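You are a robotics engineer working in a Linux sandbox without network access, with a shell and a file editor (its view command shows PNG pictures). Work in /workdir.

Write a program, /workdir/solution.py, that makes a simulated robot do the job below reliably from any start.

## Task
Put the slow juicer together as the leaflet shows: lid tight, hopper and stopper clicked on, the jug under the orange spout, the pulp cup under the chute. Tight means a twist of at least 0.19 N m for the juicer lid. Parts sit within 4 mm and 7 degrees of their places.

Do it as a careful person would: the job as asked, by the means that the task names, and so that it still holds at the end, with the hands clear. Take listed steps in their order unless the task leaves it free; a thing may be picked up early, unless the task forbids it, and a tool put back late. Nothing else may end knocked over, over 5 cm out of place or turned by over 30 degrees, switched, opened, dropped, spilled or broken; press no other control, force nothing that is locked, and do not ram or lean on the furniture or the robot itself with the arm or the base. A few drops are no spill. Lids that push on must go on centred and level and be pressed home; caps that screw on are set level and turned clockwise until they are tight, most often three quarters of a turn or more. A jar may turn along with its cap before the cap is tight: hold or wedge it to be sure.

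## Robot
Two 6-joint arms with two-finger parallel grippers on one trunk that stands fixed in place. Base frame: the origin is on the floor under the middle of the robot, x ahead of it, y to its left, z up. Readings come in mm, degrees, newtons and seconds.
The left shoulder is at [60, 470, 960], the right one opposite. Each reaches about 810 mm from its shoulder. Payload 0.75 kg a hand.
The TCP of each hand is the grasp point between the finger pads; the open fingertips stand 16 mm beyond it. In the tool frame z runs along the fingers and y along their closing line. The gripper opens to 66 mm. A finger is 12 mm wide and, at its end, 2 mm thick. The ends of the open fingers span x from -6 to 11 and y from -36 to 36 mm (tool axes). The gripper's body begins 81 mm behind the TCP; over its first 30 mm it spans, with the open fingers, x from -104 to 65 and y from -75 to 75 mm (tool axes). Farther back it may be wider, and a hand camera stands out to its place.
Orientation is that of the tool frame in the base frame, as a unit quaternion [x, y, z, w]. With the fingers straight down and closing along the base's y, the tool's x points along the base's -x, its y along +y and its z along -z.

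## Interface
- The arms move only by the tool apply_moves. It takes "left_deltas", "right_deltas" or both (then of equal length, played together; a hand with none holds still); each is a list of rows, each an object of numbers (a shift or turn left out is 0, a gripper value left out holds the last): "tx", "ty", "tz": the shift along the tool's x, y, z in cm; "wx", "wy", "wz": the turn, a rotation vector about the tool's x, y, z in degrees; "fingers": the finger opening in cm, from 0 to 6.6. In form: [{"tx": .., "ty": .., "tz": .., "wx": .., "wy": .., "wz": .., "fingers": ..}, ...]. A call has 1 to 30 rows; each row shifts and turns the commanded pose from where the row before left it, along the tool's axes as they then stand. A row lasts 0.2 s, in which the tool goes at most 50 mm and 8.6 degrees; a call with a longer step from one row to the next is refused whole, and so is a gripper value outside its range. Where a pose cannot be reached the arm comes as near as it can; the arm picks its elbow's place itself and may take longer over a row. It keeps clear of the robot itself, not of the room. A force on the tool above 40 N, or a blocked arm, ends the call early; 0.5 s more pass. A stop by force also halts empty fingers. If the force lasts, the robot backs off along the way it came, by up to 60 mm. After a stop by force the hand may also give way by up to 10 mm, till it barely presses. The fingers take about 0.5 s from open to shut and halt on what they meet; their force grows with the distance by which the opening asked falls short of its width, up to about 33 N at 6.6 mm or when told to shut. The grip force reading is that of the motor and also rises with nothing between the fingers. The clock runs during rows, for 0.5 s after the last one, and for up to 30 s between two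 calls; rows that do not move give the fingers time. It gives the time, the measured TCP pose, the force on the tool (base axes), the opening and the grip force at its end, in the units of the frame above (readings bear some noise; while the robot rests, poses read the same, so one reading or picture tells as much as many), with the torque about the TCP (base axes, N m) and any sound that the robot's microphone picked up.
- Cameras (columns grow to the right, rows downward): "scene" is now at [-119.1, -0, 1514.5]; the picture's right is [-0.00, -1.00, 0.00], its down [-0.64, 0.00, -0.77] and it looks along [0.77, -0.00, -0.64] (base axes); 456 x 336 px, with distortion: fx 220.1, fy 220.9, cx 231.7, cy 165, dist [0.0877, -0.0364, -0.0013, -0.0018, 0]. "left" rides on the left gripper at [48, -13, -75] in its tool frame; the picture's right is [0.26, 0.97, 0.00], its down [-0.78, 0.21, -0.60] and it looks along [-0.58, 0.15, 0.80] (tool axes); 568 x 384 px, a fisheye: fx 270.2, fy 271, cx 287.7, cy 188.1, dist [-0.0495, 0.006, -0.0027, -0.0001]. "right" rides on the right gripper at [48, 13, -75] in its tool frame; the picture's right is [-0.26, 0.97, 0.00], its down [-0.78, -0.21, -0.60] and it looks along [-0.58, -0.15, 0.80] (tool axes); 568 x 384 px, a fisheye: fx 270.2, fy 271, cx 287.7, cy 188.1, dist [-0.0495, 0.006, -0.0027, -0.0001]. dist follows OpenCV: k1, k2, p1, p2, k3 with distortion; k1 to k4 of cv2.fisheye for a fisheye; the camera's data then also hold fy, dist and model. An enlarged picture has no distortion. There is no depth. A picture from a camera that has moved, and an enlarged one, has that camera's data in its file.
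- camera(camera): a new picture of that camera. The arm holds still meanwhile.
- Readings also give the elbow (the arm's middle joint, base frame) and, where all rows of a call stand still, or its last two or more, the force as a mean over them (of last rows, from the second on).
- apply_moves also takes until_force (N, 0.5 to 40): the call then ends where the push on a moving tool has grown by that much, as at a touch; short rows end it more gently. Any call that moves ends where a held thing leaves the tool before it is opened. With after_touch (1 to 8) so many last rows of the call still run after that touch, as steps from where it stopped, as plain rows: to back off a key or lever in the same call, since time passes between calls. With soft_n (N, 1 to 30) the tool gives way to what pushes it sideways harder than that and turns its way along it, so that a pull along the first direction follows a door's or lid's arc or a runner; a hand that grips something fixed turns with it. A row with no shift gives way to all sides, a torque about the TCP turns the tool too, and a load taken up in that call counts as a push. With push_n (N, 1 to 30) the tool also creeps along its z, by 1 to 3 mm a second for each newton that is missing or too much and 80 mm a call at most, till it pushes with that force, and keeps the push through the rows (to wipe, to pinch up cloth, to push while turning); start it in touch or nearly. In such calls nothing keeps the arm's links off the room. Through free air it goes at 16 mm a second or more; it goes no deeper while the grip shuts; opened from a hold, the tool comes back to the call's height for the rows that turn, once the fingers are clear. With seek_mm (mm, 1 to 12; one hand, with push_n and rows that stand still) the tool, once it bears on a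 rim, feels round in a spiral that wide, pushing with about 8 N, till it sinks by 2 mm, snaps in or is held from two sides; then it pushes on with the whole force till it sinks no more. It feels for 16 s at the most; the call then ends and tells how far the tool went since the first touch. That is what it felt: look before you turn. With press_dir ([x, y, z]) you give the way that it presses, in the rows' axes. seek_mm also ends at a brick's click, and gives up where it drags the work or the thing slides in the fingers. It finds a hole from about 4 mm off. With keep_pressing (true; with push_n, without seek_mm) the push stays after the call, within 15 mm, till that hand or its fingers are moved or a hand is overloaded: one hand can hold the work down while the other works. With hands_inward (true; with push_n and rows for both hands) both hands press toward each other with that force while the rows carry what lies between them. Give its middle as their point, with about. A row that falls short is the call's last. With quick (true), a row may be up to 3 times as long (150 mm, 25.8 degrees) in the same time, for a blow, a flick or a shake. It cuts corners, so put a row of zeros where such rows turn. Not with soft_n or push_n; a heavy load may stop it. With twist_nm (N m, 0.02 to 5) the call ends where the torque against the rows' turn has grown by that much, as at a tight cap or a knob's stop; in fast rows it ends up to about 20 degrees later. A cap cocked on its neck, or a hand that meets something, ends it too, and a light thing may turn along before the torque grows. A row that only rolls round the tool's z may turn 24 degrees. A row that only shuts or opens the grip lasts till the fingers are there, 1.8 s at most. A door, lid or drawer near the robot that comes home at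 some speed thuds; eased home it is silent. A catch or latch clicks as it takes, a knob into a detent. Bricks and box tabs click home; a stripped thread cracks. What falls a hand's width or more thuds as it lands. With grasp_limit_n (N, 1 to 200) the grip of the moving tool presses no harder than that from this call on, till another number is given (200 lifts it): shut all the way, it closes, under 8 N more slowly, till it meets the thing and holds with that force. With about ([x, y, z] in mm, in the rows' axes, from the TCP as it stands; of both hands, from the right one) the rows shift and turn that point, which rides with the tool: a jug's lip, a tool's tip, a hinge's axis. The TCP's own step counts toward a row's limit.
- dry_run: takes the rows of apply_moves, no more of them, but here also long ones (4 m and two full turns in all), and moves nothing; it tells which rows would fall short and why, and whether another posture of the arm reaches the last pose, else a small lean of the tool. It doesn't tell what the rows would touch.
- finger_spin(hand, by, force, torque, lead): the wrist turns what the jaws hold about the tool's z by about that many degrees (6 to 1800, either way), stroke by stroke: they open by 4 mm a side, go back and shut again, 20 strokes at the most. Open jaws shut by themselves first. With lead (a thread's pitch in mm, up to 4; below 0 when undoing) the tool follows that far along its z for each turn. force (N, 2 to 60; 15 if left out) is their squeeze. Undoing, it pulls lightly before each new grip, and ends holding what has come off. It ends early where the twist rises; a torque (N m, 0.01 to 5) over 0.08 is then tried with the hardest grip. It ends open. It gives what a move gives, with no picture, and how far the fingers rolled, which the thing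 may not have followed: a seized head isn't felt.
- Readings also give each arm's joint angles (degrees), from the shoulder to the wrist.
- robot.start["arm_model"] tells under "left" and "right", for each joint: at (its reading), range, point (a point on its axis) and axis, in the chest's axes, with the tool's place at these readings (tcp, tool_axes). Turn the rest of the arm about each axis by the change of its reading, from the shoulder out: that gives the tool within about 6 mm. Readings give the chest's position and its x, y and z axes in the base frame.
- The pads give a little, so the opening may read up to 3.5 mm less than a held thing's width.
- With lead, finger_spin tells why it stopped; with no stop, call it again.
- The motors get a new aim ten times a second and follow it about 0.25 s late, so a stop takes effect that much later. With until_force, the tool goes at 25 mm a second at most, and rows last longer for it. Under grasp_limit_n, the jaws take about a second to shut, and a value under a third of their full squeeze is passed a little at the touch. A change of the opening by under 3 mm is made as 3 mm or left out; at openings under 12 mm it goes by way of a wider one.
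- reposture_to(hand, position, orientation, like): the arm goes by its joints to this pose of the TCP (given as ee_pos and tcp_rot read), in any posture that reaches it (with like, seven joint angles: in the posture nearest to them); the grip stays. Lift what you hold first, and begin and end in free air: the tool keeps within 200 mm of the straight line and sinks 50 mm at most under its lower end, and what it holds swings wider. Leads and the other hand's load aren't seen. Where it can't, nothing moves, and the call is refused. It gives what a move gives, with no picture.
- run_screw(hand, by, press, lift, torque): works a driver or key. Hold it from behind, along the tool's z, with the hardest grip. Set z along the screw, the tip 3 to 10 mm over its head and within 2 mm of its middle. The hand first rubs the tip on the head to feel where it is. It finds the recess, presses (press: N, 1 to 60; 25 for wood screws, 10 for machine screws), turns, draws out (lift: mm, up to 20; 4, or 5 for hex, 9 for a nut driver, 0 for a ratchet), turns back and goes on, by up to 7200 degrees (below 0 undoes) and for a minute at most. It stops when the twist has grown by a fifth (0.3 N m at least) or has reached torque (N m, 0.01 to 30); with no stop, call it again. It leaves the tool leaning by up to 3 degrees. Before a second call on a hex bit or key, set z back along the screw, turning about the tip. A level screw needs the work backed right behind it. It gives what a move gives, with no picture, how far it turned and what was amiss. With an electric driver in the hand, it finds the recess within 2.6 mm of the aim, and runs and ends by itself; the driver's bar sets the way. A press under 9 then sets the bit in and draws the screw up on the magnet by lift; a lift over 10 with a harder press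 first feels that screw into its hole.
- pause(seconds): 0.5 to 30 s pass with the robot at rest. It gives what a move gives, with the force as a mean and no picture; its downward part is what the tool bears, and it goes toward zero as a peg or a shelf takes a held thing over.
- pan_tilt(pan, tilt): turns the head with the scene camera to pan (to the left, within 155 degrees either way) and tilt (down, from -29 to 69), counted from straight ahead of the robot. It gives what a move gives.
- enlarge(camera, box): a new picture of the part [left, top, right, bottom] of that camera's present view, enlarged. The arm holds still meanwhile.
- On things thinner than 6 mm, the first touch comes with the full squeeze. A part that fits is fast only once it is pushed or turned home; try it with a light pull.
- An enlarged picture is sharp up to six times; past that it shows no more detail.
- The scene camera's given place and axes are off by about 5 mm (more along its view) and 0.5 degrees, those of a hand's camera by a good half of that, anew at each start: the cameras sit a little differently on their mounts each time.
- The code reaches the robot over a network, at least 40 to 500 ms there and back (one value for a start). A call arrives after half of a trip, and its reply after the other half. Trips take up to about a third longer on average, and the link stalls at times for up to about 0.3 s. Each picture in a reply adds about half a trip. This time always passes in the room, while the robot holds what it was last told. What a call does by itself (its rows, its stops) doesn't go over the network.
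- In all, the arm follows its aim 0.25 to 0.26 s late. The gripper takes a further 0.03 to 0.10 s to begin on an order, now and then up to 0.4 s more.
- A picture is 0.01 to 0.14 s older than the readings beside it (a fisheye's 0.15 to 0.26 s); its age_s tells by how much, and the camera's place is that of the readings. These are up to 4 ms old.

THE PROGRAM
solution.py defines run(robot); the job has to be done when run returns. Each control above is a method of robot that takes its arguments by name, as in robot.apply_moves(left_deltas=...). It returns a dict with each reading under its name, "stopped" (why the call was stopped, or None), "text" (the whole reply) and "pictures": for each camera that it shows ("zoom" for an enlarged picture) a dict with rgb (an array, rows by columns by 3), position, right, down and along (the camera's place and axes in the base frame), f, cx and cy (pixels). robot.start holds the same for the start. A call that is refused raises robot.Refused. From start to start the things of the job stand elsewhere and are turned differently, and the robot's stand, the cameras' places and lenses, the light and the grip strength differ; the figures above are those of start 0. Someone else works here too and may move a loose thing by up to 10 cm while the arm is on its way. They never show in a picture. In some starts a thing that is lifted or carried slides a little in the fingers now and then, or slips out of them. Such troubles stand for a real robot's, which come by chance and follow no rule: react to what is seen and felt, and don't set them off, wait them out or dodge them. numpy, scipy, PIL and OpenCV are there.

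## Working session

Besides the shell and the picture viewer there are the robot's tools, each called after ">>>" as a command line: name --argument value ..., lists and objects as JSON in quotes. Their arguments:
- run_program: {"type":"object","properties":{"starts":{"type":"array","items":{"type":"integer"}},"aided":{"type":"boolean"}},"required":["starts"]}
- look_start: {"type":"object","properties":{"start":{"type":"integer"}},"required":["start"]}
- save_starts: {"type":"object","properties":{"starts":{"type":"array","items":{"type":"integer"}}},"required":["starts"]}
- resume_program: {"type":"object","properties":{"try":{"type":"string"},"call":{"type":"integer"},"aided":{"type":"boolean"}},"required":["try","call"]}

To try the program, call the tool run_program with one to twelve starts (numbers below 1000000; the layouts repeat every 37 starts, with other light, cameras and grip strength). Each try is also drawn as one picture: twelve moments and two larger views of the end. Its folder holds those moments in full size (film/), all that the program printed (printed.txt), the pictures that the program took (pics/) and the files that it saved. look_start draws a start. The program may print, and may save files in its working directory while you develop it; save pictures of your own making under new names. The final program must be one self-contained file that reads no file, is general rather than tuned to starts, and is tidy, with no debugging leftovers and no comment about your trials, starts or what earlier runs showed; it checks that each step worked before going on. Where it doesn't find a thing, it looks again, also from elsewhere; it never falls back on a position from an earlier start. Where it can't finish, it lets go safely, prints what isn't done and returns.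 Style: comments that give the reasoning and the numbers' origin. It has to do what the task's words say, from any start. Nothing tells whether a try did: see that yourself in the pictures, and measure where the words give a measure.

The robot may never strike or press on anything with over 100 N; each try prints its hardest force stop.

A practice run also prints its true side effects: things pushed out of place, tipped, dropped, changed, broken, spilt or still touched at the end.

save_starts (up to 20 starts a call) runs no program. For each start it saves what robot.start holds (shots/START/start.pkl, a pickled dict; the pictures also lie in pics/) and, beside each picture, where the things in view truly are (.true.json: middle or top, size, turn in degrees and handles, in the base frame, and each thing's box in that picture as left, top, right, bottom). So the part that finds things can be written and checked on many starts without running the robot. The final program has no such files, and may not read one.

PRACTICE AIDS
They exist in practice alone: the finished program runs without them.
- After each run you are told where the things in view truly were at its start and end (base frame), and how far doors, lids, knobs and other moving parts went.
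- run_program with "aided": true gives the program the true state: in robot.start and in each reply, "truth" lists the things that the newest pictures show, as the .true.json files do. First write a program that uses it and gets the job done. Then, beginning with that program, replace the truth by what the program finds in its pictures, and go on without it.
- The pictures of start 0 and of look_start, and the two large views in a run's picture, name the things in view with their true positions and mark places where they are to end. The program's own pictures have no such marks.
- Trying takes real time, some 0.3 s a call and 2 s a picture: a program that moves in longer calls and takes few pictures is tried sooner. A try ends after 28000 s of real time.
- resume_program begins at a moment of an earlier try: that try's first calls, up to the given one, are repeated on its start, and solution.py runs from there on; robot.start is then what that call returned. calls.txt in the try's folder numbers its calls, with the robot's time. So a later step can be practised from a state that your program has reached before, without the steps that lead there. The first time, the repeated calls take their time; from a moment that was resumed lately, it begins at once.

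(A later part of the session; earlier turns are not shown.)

```bash
cd /workdir; wc -l src/*.py; cat src/a_geo.py src/b_parts.py
```

```text
  418 src/a_geo.py
  106 src/b_parts.py
  314 src/c_arm.py
  190 src/d_eyes.py
  167 src/d_find.py
  174 src/e_plan.py
  195 src/f_moves.py
  266 src/g_job.py
 1830 total
import functools
import itertools
from dataclasses import dataclass

import cv2
import numpy as np
from scipy.spatial import ConvexHull
from scipy.spatial.transform import Rotation

# ----------------------------------------------------------------------------
# Poses: 4 x 4 matrices, mm and degrees
# ----------------------------------------------------------------------------

UP = np.array([0.0, 0.0, 1.0])


def pose(R=np.eye(3), p=(0, 0, 0)):
    M = np.eye(4)
    M[:3, :3], M[:3, 3] = R, p
    return M


def inv(M):
    return pose(M[:3, :3].T, -M[:3, :3].T @ M[:3, 3])


def hinge(axis, angle):
    """Turns about x, y or z (0, 1, 2), for one angle or an array of them."""
    a = np.radians(angle)
    M = np.zeros(np.shape(a) + (4, 4)) + np.eye(4)
    i, j = (axis + 1) % 3, (axis + 2) % 3
    M[..., i, i], M[..., i, j], M[..., j, i], M[..., j, j] = np.cos(a), -np.sin(a), np.sin(a), np.cos(a)
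    return M


def rot(v):
    """Rotation matrix of a rotation vector."""
    return cv2.Rodrigues(np.radians(v))[0]


def rotvec(R):
    return Rotation.from_matrix(R).as_rotvec(degrees=True)


def spin(angle):
    return hinge(2, angle)


def apply(M, P):
    """Points P carried by the pose M; a stack of poses gives a stack of point sets."""
    shift = M[:3, 3] if M.ndim == 2 else M[..., None, :3, 3]
    return np.asarray(P, float) @ np.swapaxes(M[..., :3, :3], -1, -2) + shift


def shifted(M, d):
    return pose(p=d) @ M


def nudged(M, twist):
    """M shifted by twist[:3] and turned about its own origin by twist[3:] (base axes)."""
    return pose(rot(twist[3:]) @ M[:3, :3], M[:3, 3] + twist[:3])


def carry(p):
    """Turns a twist about the point p into the same motion as a twist about the origin."""
    return np.block([[np.eye(3), np.radians(np.cross(np.eye(3), p))], [np.zeros((3, 3)), np.eye(3)]])


def gap(A, B):
    """The twist that takes A to B."""
    return np.r_[B[:3, 3] - A[:3, 3], rotvec(B[:3, :3] @ A[:3, :3].T)]


def norm(v):
    return np.sqrt(np.sum(np.square(v), axis=-1))


def unit(v):
    return v / np.maximum(norm(v), 1e-9)[..., None]


def lean(M):
    """Angle between a part's axis and the vertical."""
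    return np.degrees(np.arccos(np.clip(M[2, 2], -1, 1)))


def yaw(M):
    return np.degrees(np.arctan2(M[1, 0] - M[0, 1], M[0, 0] + M[1, 1]))


def wrap(angle, period=360):
    return (angle + period / 2) % period - period / 2


# ----------------------------------------------------------------------------
# Solids. Each tells the distance of points from it (for clearance and for what
# hides what) and the edges that an eye sees of it: points, the direction
# across the edge, and whether the edge is an outline or a crease.
# ----------------------------------------------------------------------------

def spaced(a, b, step):
    n = max(1, int(round(np.linalg.norm(b - a) / step)))
    return a + (b - a) * ((np.arange(n) + 0.5) / n)[:, None]


class Lathe:
    """A turned solid. The (r, z) profile runs counter-clockwise; a third value marks a crease that shows."""

    CELL, PAD = 0.5, 12

    def __init__(self, profile, at=(0, 0, 0), clear=False):
        self.rz = np.array([p[:2] for p in profile], float)
        self.creased = np.array([len(p) > 2 for p in profile])
        self.at, self.clear = np.array(at, float), clear
        d = np.roll(self.rz, -1, 0) - self.rz
        self.normal = unit(d[:, ::-1] * [1, -1])
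        before = np.roll(d, 1, 0)
        self.convex = before[:, 0] * d[:, 1] - before[:, 1] * d[:, 0] > 0
        self.low, self.high = np.array([0, self.rz[:, 1].min() - self.PAD]), self.rz.max(0) + self.PAD
        grid = np.stack(np.meshgrid(*[np.arange(a, b + 1, self.CELL) for a, b in zip(self.low, self.high)],
                                    indexing="ij"), -1)
        far, inside = np.full(grid.shape[:2], 1e9), np.zeros(grid.shape[:2], bool)
        for a, e in zip(self.rz, d):
            q = grid - a
            if a[0] > 0 or e[0] != 0:
                far = np.minimum(far, norm(q - np.clip(q @ e / (e @ e), 0, 1)[..., None] * e))
            if e[1] != 0:
                t = (q[..., 1] + 1e-6) / e[1]
                inside ^= (t >= 0) & (t < 1) & (q[..., 0] < t * e[0])
        self.table = np.where(inside, -far, far)
        r = self.rz[:, 0].max()
        self.box = self.at + np.array([[-r, -r, self.rz[:, 1].min()], [r, r, self.rz[:, 1].max()]])

    def dist(self, P):
        P = P - self.at
        r, z = np.hypot(P[..., 0], P[..., 1]), P[..., 2]
        rc, zc = np.minimum(r, self.high[0]), np.clip(z, self.low[1], self.high[1])
        i, j = (rc / self.CELL + 0.5).astype(int), ((zc - self.low[1]) / self.CELL + 0.5).astype(int)
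        return self.table[i, j] + np.hypot(r - rc, z - zc)

    def skin(self, step):
        rings = [ring(r, z, step)[0] for a, b in zip(self.rz, np.roll(self.rz, -1, 0))
                 for r, z in np.vstack([a, spaced(a, b, step)[1:]]) if r > 0]
        return np.vstack(rings) + self.at

    def edges(self, eye, step):
        eye, out = eye - self.at, []
        for i, (r, z) in enumerate(self.rz):
            na, nb = self.normal[i - 1], self.normal[i]
            if r > 0 and (self.convex[i] or self.creased[i]):
                X, radial = ring(r, z, step)
                view = eye - X
                flat = np.sum(view * radial, 1)
                fa, fb = na[0] * flat + na[1] * view[:, 2] > 0, nb[0] * flat + nb[1] * view[:, 2] > 0
                outline = (fa != fb) & self.convex[i]
                keep = outline | (self.creased[i] & (fa & fb | self.clear))
                N = unit(np.cross(np.cross(UP, radial), view))
                N *= np.sign(np.sum(N * ((na + nb)[0] * radial + (na + nb)[1] * UP), 1))[:, None]
                out.append((X[keep], N[keep], outline[keep]))
            if nb[0] > 0.05:
                cos = (nb[0] * r - nb[1] * (eye[2] - z)) / (nb[0] * np.hypot(*eye[:2]) + 1e-9)
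                if abs(cos) < 1:
                    rz = spaced(self.rz[i], self.rz[(i + 1) % len(self.rz)], step)
                    for a in np.arctan2(eye[1], eye[0]) + np.arccos(cos) * np.array([-1, 1]):
                        axes = np.array([[np.cos(a), np.sin(a), 0], UP])
                        out.append((rz @ axes, np.tile(nb @ axes, (len(rz), 1)), np.ones(len(rz), bool)))
        X, N, outline = map(np.concatenate, zip(*out))
        return X + self.at, N, outline


def ring(r, z, step):
    a = np.linspace(0, 2 * np.pi, max(8, int(2 * np.pi * r / step)), endpoint=False)
    radial = np.c_[np.cos(a), np.sin(a), 0 * a]
    return radial * r + z * UP, radial


class Hull:
    """A convex solid round some corners, grown by a rounding radius."""

    clear = False

    def __init__(self, corners, radius=0.0, creases=False):
        self.corners, self.radius, self.creases = np.array(corners, float), radius, creases
        hull = ConvexHull(self.corners)
        self.planes = np.unique(hull.equations.round(6), axis=0)
        self.lines = [(self.corners[np.intersect1d(hull.simplices[f], hull.simplices[g])],
                       hull.equations[f, :3], hull.equations[g, :3])
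                      for f in range(len(hull.simplices)) for g in hull.neighbors[f]
                      if f < g and hull.equations[f, :3] @ hull.equations[g, :3] < 0.9999]
        self.box = np.array([self.corners.min(0) - radius, self.corners.max(0) + radius])

    def dist(self, P):
        return (P @ self.planes[:, :3].T + self.planes[:, 3]).max(-1) - self.radius

    def skin(self, step):
        points = [np.vstack([ends, spaced(*ends, step)]) + self.radius * unit(na + nb) for ends, na, nb in self.lines]
        grid = np.array(list(itertools.product(*[spaced(a[None], b[None], step)[:, 0] for a, b in self.box.T])))
        depth = grid @ self.planes[:, :3].T + self.planes[:, 3] - self.radius
        onto_faces = grid - depth.max(1)[:, None] * self.planes[depth.argmax(1), :3]
        return np.vstack(points + [onto_faces[(np.abs(depth.max(1)) < step * 0.6) & (self.dist(onto_faces) < 0.1)]])

    def edges(self, eye, step):
        out = []
        for (a, b), na, nb in self.lines:
            facing = int(na @ (eye - a) > 0) + int(nb @ (eye - a) > 0)
            if facing == 1 or (facing == 2 and self.creases):
                X = spaced(a, b, step)
                N = unit(np.cross(b - a, eye - a))
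                N = N * np.sign(N @ (na + nb))
                out.append((X + self.radius * (N if facing == 1 else unit(na + nb)), np.tile(N, (len(X), 1)),
                            np.full(len(X), facing == 1)))
        return tuple(map(np.concatenate, zip(*out))) if out else (np.zeros((0, 3)), np.zeros((0, 3)), np.zeros(0, bool))


def block(xs, ys, zs, radius=0.0, creases=False):
    return Hull(list(itertools.product(*[(a + radius, b - radius) for a, b in (xs, ys, zs)])), radius, creases)


class Wire:
    """A round rod along a path."""

    clear = False

    def __init__(self, path, radius):
        self.path, self.radius = np.array(path, float), radius
        self.box = np.array([self.path.min(0) - radius, self.path.max(0) + radius])

    def dist(self, P):
        d = 1e9
        for a, b in zip(self.path, self.path[1:]):
            q, e = P - a, b - a
            d = np.minimum(d, norm(q - np.clip(q @ e / (e @ e), 0, 1)[..., None] * e))
        return d - self.radius

    def skin(self, step):
        middle = np.vstack([spaced(a, b, step) for a, b in zip(self.path, self.path[1:])])
        return np.vstack([middle + self.radius * d for d in np.vstack([np.eye(3), -np.eye(3)])])

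    def edges(self, eye, step):
        out = []
        for a, b in zip(self.path, self.path[1:]):
            X = spaced(a, b, step)
            N = np.tile(unit(np.cross(b - a, eye - a)), (len(X), 1))
            out += [(X + s * self.radius * N, s * N, np.ones(len(X), bool)) for s in (-1, 1)]
        return tuple(map(np.concatenate, zip(*out)))


class Shape:
    """A rigid thing made of solids."""

    def __init__(self, *solids):
        self.solids, self.skins = solids, {}
        boxes = np.vstack([s.box for s in solids])
        self.box = np.array([boxes.min(0), boxes.max(0)])
        self.middle, self.reach = self.box.mean(0), norm(self.box[1] - self.box[0]) / 2

    def dist(self, P):
        return np.min([s.dist(P) for s in self.solids], 0)

    def skin(self, step):
        """Points on the surface, about one to each cube of this size."""
        if step not in self.skins:
            P = np.vstack([s.skin(step) for s in self.solids])
            P = P[np.argsort(-norm(P - self.middle))]
            self.skins[step] = P[np.unique(np.round(P / step), axis=0, return_index=True)[1]]
        return self.skins[step]

    def edges(self, eye, step):
        found = [s.edges(eye, step) for s in self.solids]
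        which = np.concatenate([np.full(len(f[0]), k) for k, f in enumerate(found)])
        return (*map(np.concatenate, zip(*found)), which)

    def hides(self, P, eye, grow=-0.4, which=None):
        """Which points lie behind this shape (grown by so many mm), seen from the eye.

        For the shape's own edges, `which` names the solid of each: a convex one cannot hide its own.
        """
        hidden = np.zeros(len(P), bool)
        ray = eye - P
        length = norm(ray)
        ray = ray / length[:, None] + 1e-12
        for index, solid in enumerate(self.solids):
            if solid.clear:
                continue
            t = (solid.box[:, None] + max(grow, 0) * np.array([-1, 1])[:, None, None] - P) / ray
            t0, t1 = np.maximum(t.min(0).max(1), 0), np.minimum(t.max(0).min(1), length)
            k = np.nonzero((t0 < t1) & ~hidden & ((which != index) | isinstance(solid, Lathe)))[0]
            if len(k) == 0:
                continue
            if isinstance(solid, Hull):
                rate = ray[k] @ solid.planes[:, :3].T
                cut = (solid.radius + grow - solid.planes[:, 3] - P[k] @ solid.planes[:, :3].T) / rate
                hidden[k] = (np.maximum(np.where(rate < 0, cut, 0).max(1), t0[k])
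                             < np.minimum(np.where(rate > 0, cut, 1e9).min(1), t1[k]))
                continue
            t = t0[k]
            while len(k):  # step along the rays by the free distance, 1.5 mm at least
                d = solid.dist(P[k] + t[:, None] * ray[k]) - grow
                hidden[k[d < 0]] = True
                t = t + np.maximum(d, 1.5)
                go_on = (d >= 0) & (t < t1[k])
                k, t = k[go_on], t[go_on]
        return hidden


# ----------------------------------------------------------------------------
# Pictures
# ----------------------------------------------------------------------------

class View:
    """A picture with its lens and its camera's pose."""

    def __init__(self, picture):
        self.lens = picture
        axes = np.array([picture["right"], picture["down"], picture["along"]]).T
        self.pose = pose(Rotation.from_matrix(axes).as_matrix(), picture["position"])
        rgb = cv2.GaussianBlur(np.asarray(picture["rgb"], np.float32), (0, 0), 0.8)
        self.size = np.array(rgb.shape[1::-1])
        # Logarithms make an edge equally strong in any light; the offset keeps the grain of dark pixels small.
        r, g, b = np.log(rgb + 25).transpose(2, 0, 1)
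        self.tones = np.dstack([(r + g + b) / 3, 1.5 * (b - r), 2.5 * (g - (r + b) / 2)])
        corner = norm(np.maximum([picture["cx"], picture["cy"]], self.size - [picture["cx"], picture["cy"]]))
        self.half_angle = 1.15 if picture.get("model") == "fisheye" else np.arctan(corner / picture["f"])
        self.camera, self.on_camera, self.maps = None, None, {}

    def mount(self, camera, given):
        """Ties the view to a camera's body; `given` is where the robot reckoned that camera to be."""
        self.camera, self.on_camera = camera, inv(given) @ self.pose
        return self

    def follow(self):
        """Takes the pose that is now believed of the camera."""
        self.pose = self.camera.pose @ self.on_camera

    def project(self, P):
        x, y, z = np.moveaxis(apply(inv(self.pose), P), -1, 0)
        lens = self.lens
        if lens.get("model") == "fisheye":
            r = np.hypot(x, y)
            angle = np.arctan2(r, z)
            scale = angle * np.polyval([*lens["dist"][::-1], 1], angle ** 2) / np.maximum(r, 1e-9)
            x, y = x * scale, y * scale
        else:
            z = np.maximum(z, 1e-3)
            x, y = x / z, y / z
            if "dist" in lens:
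                k1, k2, p1, p2, k3 = lens["dist"]
                r2 = np.minimum(x * x + y * y, 2.5)
                scale = np.polyval([k3, k2, k1, 1], r2)
                x, y = (x * scale + 2 * p1 * x * y + p2 * (r2 + 2 * x * x),
                        y * scale + 2 * p2 * x * y + p1 * (r2 + 2 * y * y))
        return np.stack([lens["f"] * x + lens["cx"], lens.get("fy", lens["f"]) * y + lens["cy"]], -1)

    def shows(self, uv, margin=3):
        inside = np.all((uv > margin) & (uv < self.size - 1 - margin), -1)
        if self.lens.get("model") == "fisheye":  # the lens's round image ends about 280 px from its middle
            inside &= norm(uv - [self.lens["cx"], self.lens["cy"]]) < 272 - margin
        return inside

    def sample(self, uv, image=None):
        flat = uv.reshape(-1, uv.shape[-2], 2).astype(np.float32)
        out = cv2.remap(self.tones if image is None else image, flat, None, cv2.INTER_LINEAR,
                        borderMode=cv2.BORDER_REPLICATE)
        return out.reshape(*uv.shape[:-1], -1)

    def across(self, X, N):
        """Pixels of edge points, the unit direction across the edge, and pixels per mm along it."""
        uv = self.project(X)
        g = (self.project(X + 0.2 * N) - uv) / 0.2
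        return uv, unit(g), norm(g)

    def strength(self, uv, d, reach):
        """How strong an edge lies at each half pixel within reach across the given ones."""
        s = np.arange(-reach - 1, reach + 1.25, 0.5)
        line = uv[:, None] + s[:, None] * d[:, None]
        side = 1.5 * (d[:, ::-1] * [1, -1])[:, None]
        a, b, c = self.sample(line - side), self.sample(line), self.sample(line + side)
        mean = (a + b + c) / 3
        slope = (mean[:, 2:] - mean[:, :-2])
        # What changes along the edge is texture or an edge that crosses this one.
        return s[1:-1], np.maximum(norm(slope) - 0.6 * norm(c - a)[:, 1:-1] / 3, 0), slope

    def match(self, X, N, reach):
        """For each edge point of a model: how many mm along N the picture has that edge, and how surely."""
        uv, d, scale = self.across(X, N)
        s, power, _ = self.strength(uv, d, reach)
        peak = (power[:, 1:-1] >= power[:, :-2]) & (power[:, 1:-1] > power[:, 2:])
        merit = np.where(peak, power[:, 1:-1] / (power[:, 1:-1] + 0.08), 0) * np.exp(-(s[1:-1] / reach) ** 2)
        row, k = np.arange(len(X)), merit.argmax(1) + 1
        a, b, c = power[row, k - 1], power[row, k], power[row, k + 1]
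        px = s[k] + 0.25 * (a - c) / np.minimum(a - 2 * b + c, -1e-6)
        sure = np.where(merit.max(1) > 0, b ** 2 / (b ** 2 + 0.035 ** 2), 0)
        return np.clip(px, -reach, reach) / scale, scale, sure

    def edge_maps(self, slack):
        """Per direction (8 over half a turn): how near each pixel is to an edge, less the clutter around it."""
        if slack not in self.maps:
            gx, gy = (cv2.Sobel(self.tones, cv2.CV_32F, *o, scale=1 / 8) for o in ((1, 0), (0, 1)))
            xx, xy, yy = (gx * gx).sum(2), (gx * gy).sum(2), (gy * gy).sum(2)
            maps = []
            for a in np.arange(8) * np.pi / 8:
                c, s = np.float32(np.cos(a)), np.float32(np.sin(a))
                on = np.maximum(c * c * xx + 2 * c * s * xy + s * s * yy, 0)
                power = np.maximum(np.sqrt(on) - 2 * np.sqrt(np.maximum(xx + yy - on, 0)), 0) ** 2
                power = cv2.dilate(power / (power + 0.04 ** 2), np.ones((2 * (slack // 2) + 1,) * 2))
                maps.append(cv2.GaussianBlur(power, (0, 0), 0.6 * slack) - 0.7 * cv2.blur(power, (8 * slack + 9,) * 2))
            self.maps[slack] = np.array(maps)
        return self.maps[slack]

    def agreement(self, maps, uv, d):
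        """Mean of edge maps at pixels uv (..., n, 2), whose edges face the directions d (n, 2)."""
        bins = np.round(np.arctan2(d[..., 1], d[..., 0]) * 8 / np.pi).astype(int) % 8
        u, v = (np.clip(uv[..., k] + 0.5, 0, self.size[k] - 1).astype(int) for k in (0, 1))
        return maps[bins, v, u].mean(-1)

    def likeness(self, tone):
        """How near each pixel is to this colour, from 0 to 1. The scales are about twice the scatter between lights."""
        return np.exp(-0.5 * np.sum(np.square((self.tones - np.float32(tone)) / np.float32([0.4, 0.35, 0.3])), -1))
from src.a_geo import *
# ----------------------------------------------------------------------------
# The things. Each has its origin under the middle of its foot, z up its axis and
# x, y as the robot's when it is turned as the leaflet shows. The sizes were
# measured by fitting these outlines to close-up pictures (good to about 0.3 mm).
# ----------------------------------------------------------------------------

C = "crease"
TABLE = 745  # the height of the table's top


def post(azimuth, half_width):
    return Hull(apply(spin(azimuth), block((51.2, 54.2), (-half_width, half_width), (7.5, 50)).corners))


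SHAPES = {
    "board": Shape(block((-170, 170), (-400, 400), (0, 12), 1.5, creases=True)),
    "motor": Shape(Lathe([(0, 0), (64, 0), (67.8, 4), (68.1, 14, C), (62, 117, C), (61.8, 123), (61, 124.2), (0, 124.2)]),
                   block((-14.7, 14.7), (-14.7, 14.7), (122, 134.4), 2.5),
                   Lathe([(0, 130), (6, 130), (6, 157.3), (2.8, 162, C), (0, 162)])),
    "cup": Shape(Lathe([(0, 0), (31, 0), (32.9, 1.3), (35.9, 100, C), (33.9, 100, C), (30.8, 3), (0, 3)])),
    "jug": Shape(Lathe([(0, 0), (36.7, 0, C), (40.1, 92, C), (37.9, 92, C), (34.5, 3), (0, 3)], clear=True),
                 Wire([(-41, 0, 76.4), (-57.3, 0, 76), (-62, 0, 73.5), (-65.3, 0, 67.2), (-64.7, 0, 34.3),
                       (-62.2, 0, 27.2), (-56.7, 0, 22.8), (-39, 0, 21)], 5)),
    "sieve": Shape(Lathe([(0, 0), (15, 0), (26.5, 8.8), (34, 20.5), (42.3, 20.5), (42.3, 29.7, C), (32.4, 29.9, C),
                          (32.4, 20.5, C), (25.5, 9.5), (14.5, 1.5), (0, 1.5)])),
    "bowl": Shape(Lathe([(16, 0), (59.6, 0, C), (60.1, 78, C), (56.4, 78, C), (56.6, 6), (16, 6)], clear=True),
                  Lathe([(59.8, 60), (61.1, 60), (61.1, 63.2), (59.8, 63.2)]),
                  block((-15.4, 15.4), (59.6, 103.5), (0.4, 23.2), 2.5),
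                  block((-7.7, 7.7), (-95.8, -59.5), (0.2, 15.4), 2),
                  Lathe([(6.8, 0), (11.1, 0), (11.2, 21.5, C), (6.8, 21.8, C)], at=(0, -105, 0))),
    "stopper": Shape(Lathe([(0, 0), (4.5, 0), (6.3, 2), (6.3, 11.5), (12, 11.5), (12, 25.8), (10.6, 28, C), (0, 28)])),
    "cage": Shape(Lathe([(50.4, 50), (54.8, 50.3), (54.8, 61.8, C), (50.3, 62, C)]),
                  Lathe([(50.4, 0), (54.5, 0), (54.6, 7.5, C), (50.3, 7.9, C)]),
                  post(-45, 4), post(135, 4), post(45, 3.5), post(-135, 3.5)),
    "strainer": Shape(Lathe([(33.1, 0), (35.8, 0), (36.7, 7.3), (47, 57), (48, 63.3), (54.5, 63.3), (54.5, 68),
                             (45.8, 68, C), (44.4, 55.5), (34.5, 7.3)])),
    "auger": Shape(Lathe([(0, 0), (29.5, 0), (31.4, 20), (26.3, 39.7), (19.3, 51.2), (8.3, 60), (8.4, 72.6),
                          (7, 75, C), (0, 75)])),
    "lid": Shape(Lathe([(61.5, 0), (64.1, 0), (64.3, 14.4), (62.5, 16.6, C), (27.5, 16.6), (24.3, 18.5, C), (24.2, 74, C),
                        (20.5, 74, C), (20.5, 13), (61.5, 13)])),
    "hopper": Shape(Lathe([(25, 0), (29.2, 0), (29.3, 13.1), (33.2, 15), (47.1, 37.8), (47.2, 50, C), (43.9, 50, C),
                           (44, 39), (30.5, 16.9, C), (21.3, 16.9, C), (21.3, 14), (25, 14)])),
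    "pusher": Shape(Lathe([(0, 0), (17.5, 0), (19.6, 2), (19.4, 52), (26.7, 52), (26.9, 56.3, C), (12.6, 59.8, C),
                           (12, 92), (14.9, 94.8), (12.9, 101, C), (0, 101)])),
}


# Mean colours in the terms of View.tones (lightness, blueness, greenness), less that of the board.
# The plainest come first: they are looked for in this order, and what is found explains its edges away.
COLOURS = {"motor": (-0.4, 0.5, -0.15), "lid": (-0.6, 0.75, -0.15), "cup": (-0.9, 0.6, -0.15), "sieve": (-0.6, 0.7, -0.2),
           "strainer": (-0.8, 0.35, -0.15), "pusher": (-0.95, 0.3, -0.2), "hopper": (0, 0.4, -0.15),
           "auger": (-0.75, -0.45, -0.1), "cage": (0.05, 0.35, -0.15), "bowl": (-0.25, 0.25, -0.15),
           "jug": (-0.25, 0.2, -0.15), "stopper": (-0.45, 0.35, 1.1)}
ORANGE = (-0.6, -1.3, 0)  # the last solid of the jug, the bowl and the cage, which shows how they are turned


def finger_shape(side):
    """One finger in the tool frame, with y counted from the middle of its tip's inner face."""
    def slices(*rows):
        return Hull([(x, side * y, z) for z, xs, ys in rows for x in xs for y in ys])

    return Shape(slices((16, (-1.2, 8.4), (0.1, 1.6)), (-38, (-20, 19.2), (5.1, 25.2))),
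                 slices((-34, (-19, 19), (4.7, 24)), (-47, (-24, 27), (5, 27)), (-58, (-24, 27), (5, 27)),
                        (-60, (-17, 18), (3, 27)), (-82, (-17, 18), (3, 27))))


FINGERS = {side: finger_shape(side) for side in (1, -1)}
# The rail, the wrist, the housing on the tool's -x side and the hand camera on its +x side.
HAND = Shape(block((-26, 26), (-76, 76), (-113, -81)), block((-32, 32), (-32, 32), (-225, -100)),
             block((-104, -26), (-26, 26), (-142, -81)), block((26, 66), (-28, 28), (-102, -72)))

# The leaflet stands behind the board; this is the room kept free for it, in the board's frame.
LEAFLET = Shape(Hull([(x, y, z) for x, z in ((195, 0), (420, 0), (270, 290), (330, 290)) for y in (-240, 260)]))


@dataclass
class Part:
    """How a part is held and where it belongs."""

    base: str        # the thing that it goes onto or beside
    seat: tuple      # where its foot belongs, in the frame of that thing
    lead: float      # how far it goes down from the first rim that it must pass
    radius: float    # it is pinched by its wall at this radius (0: it is taken round its middle) ...
    height: float    # ... and height,
    width: float     # where it is this thick
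    taper: float = 0.0   # and leans outward by so many degrees
    period: float = 0.0  # after how many degrees it looks the same again (0: it is round)
    drop: float = 0.0    # how far it is let fall where the fingers cannot follow it
    proud: float = 0.0   # how far above its seat it stays until it is screwed or pressed home


# In the leaflet's order. The places of the cup and the jug are scaled from its view from above.
PARTS = {
    "cup": Part("motor", (0, 110, 0), 0, 34.6, 88, 2, taper=1.8),
    "jug": Part("motor", (0, -114, 0), 0, 38.7, 80, 2.2, taper=2.1, period=360),
    "sieve": Part("jug", (0, 0, 71.5), 21, 37.4, 26, 10),
    "bowl": Part("motor", (0, 0, 125), 38, 58.3, 69, 3.7, period=360),
    "stopper": Part("bowl", (0, -105, 10.3), 11.5, 0, 21, 24, proud=1),
    "cage": Part("bowl", (0, 0, 8), 70, 52.6, 58, 4.5, period=180, drop=21),
    "strainer": Part("bowl", (0, 0, 8), 70, 50.2, 66, 8.7, drop=12),
    "auger": Part("bowl", (0, 0, 10.2), 68, 0, 68, 16.7),
    "lid": Part("bowl", (0, 0, 64), 14, 0, 50, 48.5, proud=7),
    "hopper": Part("lid", (0, 0, 60), 14, 45.6, 44, 3.3, proud=1),
    "pusher": Part("hopper", (0, 0, -35), 52, 0, 92, 29.8),
}
```

```bash
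cd /workdir; cat src/c_arm.py
```

```text
from src.b_parts import *
# ----------------------------------------------------------------------------
# What is believed. The errors of the arms and the cameras and the places of the
# things share one covariance, so that every picture improves all of them.
# ----------------------------------------------------------------------------

def six(mm, degrees):
    return np.repeat([mm, degrees], 3).astype(float)


class Belief:
    def __init__(self):
        self.x, self.cov = np.zeros(0), np.zeros((0, 0))

    def add(self, sd):
        slot = slice(len(self.x), len(self.x) + len(sd))
        self.x, self.cov = np.pad(self.x, (0, len(sd))), np.pad(self.cov, (0, len(sd)))
        self.loosen(slot, sd)
        return slot

    def loosen(self, slot, sd, keep=1.0):
        """Lets these values drift by sd; only the share `keep` of what was known of them stays."""
        self.x[slot] *= keep
        self.cov[slot] *= keep
        self.cov[:, slot] *= keep
        self.cov[slot, slot] += np.diag(np.square(sd))

    def tell(self, rows, miss, sd):
        """Takes in that rows @ x is `miss` more than believed, give or take sd."""
        gain = self.cov @ rows.T @ np.linalg.inv(rows @ self.cov @ rows.T + np.diag(np.square(sd)))
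        self.x, self.cov = self.x + gain @ miss, self.cov - gain @ rows @ self.cov


class Body:
    """A thing, a finger or a camera. It stands in the room or rides on an arm (its parent)."""

    def __init__(self, belief, name, shape=None):
        self.belief, self.name, self.shape = belief, name, shape
        self.slot = belief.add(np.zeros(6))
        self.parent = self.local = None
        self.support = 0.0  # the share of its edges that the last look at it confirmed

    def put(self, M, sd):
        self.parent, self.local = None, M
        self.belief.loosen(self.slot, sd, keep=0)

    def forget(self):
        self.parent = self.local = None

    def ride(self, parent):
        """Goes over to another parent. Where it is, and how surely, stays the same."""
        M, before, change = self.pose, self.motion(), np.eye(len(self.belief.x))
        self.parent, self.local = parent, inv(parent.pose) @ M if parent else M
        self.belief.x[self.slot] = 0
        after = self.motion()
        change[self.slot] += np.linalg.solve(after[:, self.slot], before - after)
        self.belief.cov = change @ self.belief.cov @ change.T

    def shake(self, sd, about=None):
        """Allows that it has shifted and turned by sd, about its foot or a point in its parent's frame."""
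        A = carry(np.zeros(3) if about is None else about - self.relative[:3, 3]) * sd
        self.belief.cov[self.slot, self.slot] += A @ A.T

    def settle(self, M, sd):
        """Takes in that it has come to rest at M in its parent's frame."""
        self.belief.tell(np.eye(len(self.belief.x))[self.slot], gap(self.relative, M), sd)

    @property
    def known(self):
        return self.local is not None

    @property
    def relative(self):
        return nudged(self.local, self.belief.x[self.slot])

    @property
    def pose(self):
        return self.parent.pose @ self.relative if self.parent else self.relative

    def motion(self):
        """How the believed values move this body: 6 rows, a twist about the origin."""
        rows = self.parent.motion() if self.parent else np.zeros((6, len(self.belief.x)))
        R = self.parent.pose[:3, :3] if self.parent else np.eye(3)
        rows[:, self.slot] = carry(self.pose[:3, 3]) @ np.kron(np.eye(2), R)
        return rows


# ----------------------------------------------------------------------------
# The arms. Angles used here: the arm's azimuth, the upper arm from the vertical,
# the elbow from straight, and the wrist's roll, pitch and roll.
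# ----------------------------------------------------------------------------

AXES = np.s_[np.arange(6), :3, [2, 1, 1, 2, 1, 2]]  # picks each joint's axis from the stack of their frames


class Trouble(Exception):
    """A step did not go as planned."""


class Arm:
    # Inside the joints' ranges, and away from the straight elbow and wrist, where the arm is hard to steer.
    LOW, HIGH = np.array([-165, -70, 18, -135, 10, -168]), np.array([165, 76, 158, 135, 119, 168])
    # Friction holds each joint this far short of its aim (measured by moving to and fro in small steps).
    DRAG = np.array([0.17, 0.95, 0.45, 0.27, 0.32, 0.22])
    # N m for each degree that a joint is kept from its aim (measured by pressing a fingertip on the board).
    STIFFNESS = np.array([2.0, 4.3, 4.5, 1.0, 2.3, 0.6])
    # Play in the gears, which the readings do not show (the scatter left when the hand camera checks them).
    PLAY = np.array([0.12, 0.15, 0.2, 0.3, 0.3, 0.3])

    def __init__(self, robot, side, belief):
        self.robot, self.side, self.belief = robot, side, belief
        model = robot.start["arm_model"][side]
        joints = np.array([*model["point"], model["tcp"]]) + robot.start["chest position"]
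        self.shoulder = joints[1]
        self.links = norm(joints[[3, 5, 7]] - joints[[1, 3, 5]])
        q = self.angles(pose(np.transpose(model["tool_axes"]), joints[7]))[0]
        self.sense = np.sign(np.sum(np.delete(model["axis"], 2, 0) * np.array(self.frames(q))[AXES], 1))
        self.zero = q - self.sense * np.delete(model["at"], 2)
        # The true tool is off the read one by an offset in each joint, the play, and a shift and lean of the whole.
        self.offset, self.play = belief.add([1, 1.5, 1.5, 2.5, 3, 2.5]), belief.add(self.PLAY)
        self.stand = belief.add([10, 6, 6, 0.4, 0.7, 0.2])
        self.fingers = {s: Body(belief, "finger", FINGERS[s]) for s in FINGERS}
        self.camera, self.held = Body(belief, side), None
        self.read(robot.start)
        self.aim, self.bias, self.drag = self.q.copy(), np.zeros(6), self.DRAG.copy()
        self.lag_cov = np.array([np.diag([0.3, 0.2 * d]) ** 2 for d in self.DRAG])
        self.camera.parent = self
        self.camera.local = inv(self.tool(self.q)) @ View(robot.start["pictures"][side]).pose
        belief.loosen(self.camera.slot, six(3, 0.3))

    def read(self, reply):
        # The angles are read to 0.1 degree, which is 1 mm at the tool; the TCP's reading is ten times finer.
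        q, tcp = self.sense * np.delete(reply[self.side + "_joint angles"], 2) + self.zero, reply[self.side + "_ee_pos"]
        levers = (self.tool(q + 0.01 * np.eye(6)) - self.tool(q))[:, :3, 3].T / 0.01
        self.q = q + levers.T @ np.linalg.solve(levers @ levers.T + 4 * np.eye(3), tcp - self.tool(q)[:3, 3])
        self.opening = reply[self.side + "_finger_gap"]
        self.force = np.array(reply[self.side + "_wrist_force"])
        for s, finger in self.fingers.items():
            finger.parent, finger.local = self, pose(p=(0, s * self.opening / 2, 0))

    def frames(self, q):
        """The frame after each joint, and the tool's."""
        q, M, out = np.asarray(q, float), pose(p=self.shoulder), []
        for k, (axis, length) in enumerate(zip((2, 1, 1, 2, 1, 2), (0, *self.links[:2], 0, 0, self.links[2]))):
            out.append(M @ hinge(axis, q[..., k]))
            M = out[-1] @ pose(p=length * UP)
        return out + [M]

    def tool(self, q):
        return self.frames(q)[-1]

    def angles(self, H):
        """The angles that put the tool at H (or at a stack of poses), elbow up, and whether it gets there."""
        upper, fore, hand = self.links
        w = H[..., :3, 3] - hand * H[..., :3, 2] - self.shoulder
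        cos = (norm(w) ** 2 - upper ** 2 - fore ** 2) / (2 * upper * fore)
        elbow = np.arccos(np.clip(cos, -1, 1))
        rise = np.arctan2(norm(w[..., :2]), w[..., 2]) - np.arctan2(fore * np.sin(elbow), upper + fore * np.cos(elbow))
        q = np.degrees([np.arctan2(w[..., 1], w[..., 0]), rise, elbow])
        W = hinge(1, -q[1] - q[2]) @ spin(-q[0]) @ H
        wrist = np.degrees([np.arctan2(W[..., 1, 2], W[..., 0, 2]), np.arccos(np.clip(W[..., 2, 2], -1, 1)),
                            np.arctan2(W[..., 2, 1], -W[..., 2, 0])])
        q = np.moveaxis(np.concatenate([q, wrist]), 0, -1)
        return q, np.all((q > self.LOW) & (q < self.HIGH), -1)

    def errors(self):
        x, base = self.belief.x, pose(p=self.shoulder)
        return x[self.offset] + x[self.play], nudged(base, x[self.stand]) @ inv(base)

    def true(self, q):
        """Where the tool is believed to be when the arm reads q."""
        joints, stand = self.errors()
        return stand @ self.tool(q + joints)

    def reading_for(self, H):
        """What the arm has to read for the tool truly to be at H, and whether it gets there."""
        joints, stand = self.errors()
        q = self.angles(inv(stand) @ H)[0]
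        return q - joints, np.all((q - joints > self.LOW) & (q - joints < self.HIGH), -1) & (q[..., 2] > 5)

    @property
    def pose(self):
        return self.true(self.q)

    def jacobian(self):
        """The twist about the origin that one degree of each joint gives."""
        joints, stand = self.errors()
        frames = stand @ np.array(self.frames(self.q + joints)[:6])
        axes = frames[AXES]
        return np.c_[np.radians(np.cross(frames[:, :3, 3], axes)), axes].T

    def motion(self):
        rows = np.zeros((6, len(self.belief.x)))
        rows[:, self.offset] = rows[:, self.play] = self.jacobian()
        rows[:, self.stand] = carry(self.shoulder)
        return rows

    def lag(self, q, way):
        """Reading less aim for joints that last moved in the given ways. The shoulder sags with the reach."""
        reach = norm(self.tool(q)[:2, 3] - self.shoulder[:2])
        return np.array([0, 0.0011 * reach, 0.05, 0, 0.15, 0]) + self.bias - way * self.drag

    def learn_lag(self, aim, way, moved):
        """After a free move, the joints that were driven tell how they sag and how large their friction is."""
        miss = self.q - aim - self.lag(self.q, way)
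        for j in np.nonzero(way)[0]:
            row, cov = np.array([1, -way[j]]), self.lag_cov[j] + np.diag([0.1 + 0.004 * moved[j], 0.005]) ** 2
            gain = cov @ row / (row @ cov @ row + 0.15 ** 2)
            self.bias[j] += gain[0] * miss[j]
            self.drag[j] = np.clip(self.drag[j] + gain[1] * miss[j], 0.6 * self.DRAG[j], 2 * self.DRAG[j])
            self.lag_cov[j] = cov - np.outer(gain, row @ cov)

    def send(self, rows, **options):
        """One call of apply_moves. Tells why it ended early, if it did."""
        before = self.q
        self.reply = self.robot.apply_moves(**{self.side + "_deltas": rows}, **options)
        self.read(self.reply)
        keep = 0.98 * np.exp(-np.abs(self.q - before).max() / 40)
        self.belief.loosen(self.play, self.PLAY * np.sqrt(1 - keep ** 2), keep)
        cut = self.reply["stopped"] or ("out of reach" if "out of reach" in self.reply["text"] else None)
        if cut:  # the robot now aims at the pose that it read at the stop, which was a little earlier
            self.aim = self.q - self.lag(self.q, 0)
            self.lag_cov[:, 0, 0] += self.drag ** 2
        return cut

    def steps(self, aims, **options):
        """Sends rows that take the robot's aim through these angles. Tells why they ended early, if they did."""
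        poses = [self.tool(self.aim)]
        for a, b in zip([self.aim] + aims, aims):  # a row may go 50 mm
            poses += list(self.tool(np.linspace(a, b, int(stride(self.tool(a), self.tool(b)) / 44) + 2)[1:]))
        rows, self.aim = [row_between(A, B) for A, B in zip(poses, poses[1:])], aims[-1].copy()
        for k in range(0, len(rows), 30):
            cut = self.send(rows[k:k + 30], **options)
            if cut:
                return cut
        return None

    def run(self, path, pace=30, touching=False, **options):
        """Moves so that the arm reads the angles of the path in turn, at `pace` mm a row.

        Every joint is aimed past its goal by its lag. One that has no way to go is left as it sticks. In free air
        the friction's share is taken back at the end, or the joints would creep on.
        """
        aims, last, since, driven = [self.aim], self.q, self.q, np.zeros(6)
        for goal in path:
            way = np.where(np.abs(goal - since) > 0.08, np.sign(goal - since), 0)
            driven, since = np.where(way != 0, way, driven), np.where(way != 0, goal, since)
            count = int(stride(self.tool(last), self.tool(goal)) / pace) + 1
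            for q in np.linspace(last, goal, count + 1)[1:]:
                aims.append(np.where(way != 0, q - self.lag(q, way), aims[-1]))
            last = goal
        before, end = self.q, aims[-1]
        cut = self.steps(aims[1:] + ([end] if touching else [end] * 3 + [end - driven * self.drag]), **options)
        if not cut and not touching:
            self.learn_lag(end, driven, np.abs(self.q - before))
        return cut

    def relax(self):
        """Aims at where the arm is, so that it no longer pushes on what it touches."""
        return self.steps([self.q - self.lag(self.q, 0)])

    def line(self, *goals, step=12):
        """The readings along straight lines through these true poses."""
        A, path = self.pose, []
        for B in goals:
            count = int(stride(A, B) / step) + 1
            path += [nudged(A, gap(A, B) * k / count) for k in range(1, count + 1)]
            A = B
        q, fine = self.reading_for(np.array(path))
        if not fine[-1] or np.abs(np.diff(np.vstack([self.q, q]), axis=0)).max() > 40:
            raise Trouble(f"the {self.side} hand cannot reach")
        return q

    def miss(self, H, point):
        """The twist, about a point that rides on the tool, that would take the tool to H."""
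        twist = gap(self.pose, H)
        twist[:3] = apply(H, point) - apply(self.pose, point)
        return twist

    def steer(self, H, point, free):
        """The readings for a short step toward H by the free joints alone. The point's place on the level counts most."""
        slack = np.array([0.3, 0.3, 2, 1.5, 1.5, 1.5])
        J = carry(-apply(self.pose, point)) @ self.jacobian()[:, free] / slack[:, None]
        step = np.zeros(6)
        step[free] = np.linalg.solve(J.T @ J + np.eye(len(free)) / 4 ** 2, J.T @ (self.miss(H, point) / slack))
        return self.q + step

    def press(self, H, point, force):
        """Aims past H by what each joint gives under a force (base axes) at a point that rides on the tool.

        A plain step downward would push mostly along the fingers, where the arm is stiffest, and shove the work aside.
        """
        levers = (carry(-apply(H, point)) @ self.jacobian())[:3]
        return self.run([self.reading_for(H)[0] + np.degrees(force @ levers) / 1000 / self.STIFFNESS], 5, touching=True)

    def grip(self, opening, rows=2, **options):
        return self.send([{"fingers": opening / 10}] + [{"tx": 0}] * rows, **options)

    def limbs(self):
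        """Upper arm and forearm, as far as they hide things or are in the way."""
        joints, stand = self.errors()
        frames = self.frames(self.q + joints)
        return Shape(Wire(apply(stand, [frames[k][:3, 3] for k in (1, 2, 4)]), 42))


def stride(A, B):
    """The size of a step in mm; a degree counts 5.5 mm, about as in the limits of a row."""
    twist = gap(A, B)
    return max(norm(twist[:3]), 5.5 * norm(twist[3:]))


def row_between(A, B):
    step = inv(A) @ B
    return dict(zip(("tx", "ty", "tz", "wx", "wy", "wz"), map(float, [*step[:3, 3] / 10, *rotvec(step[:3, :3])])))
```

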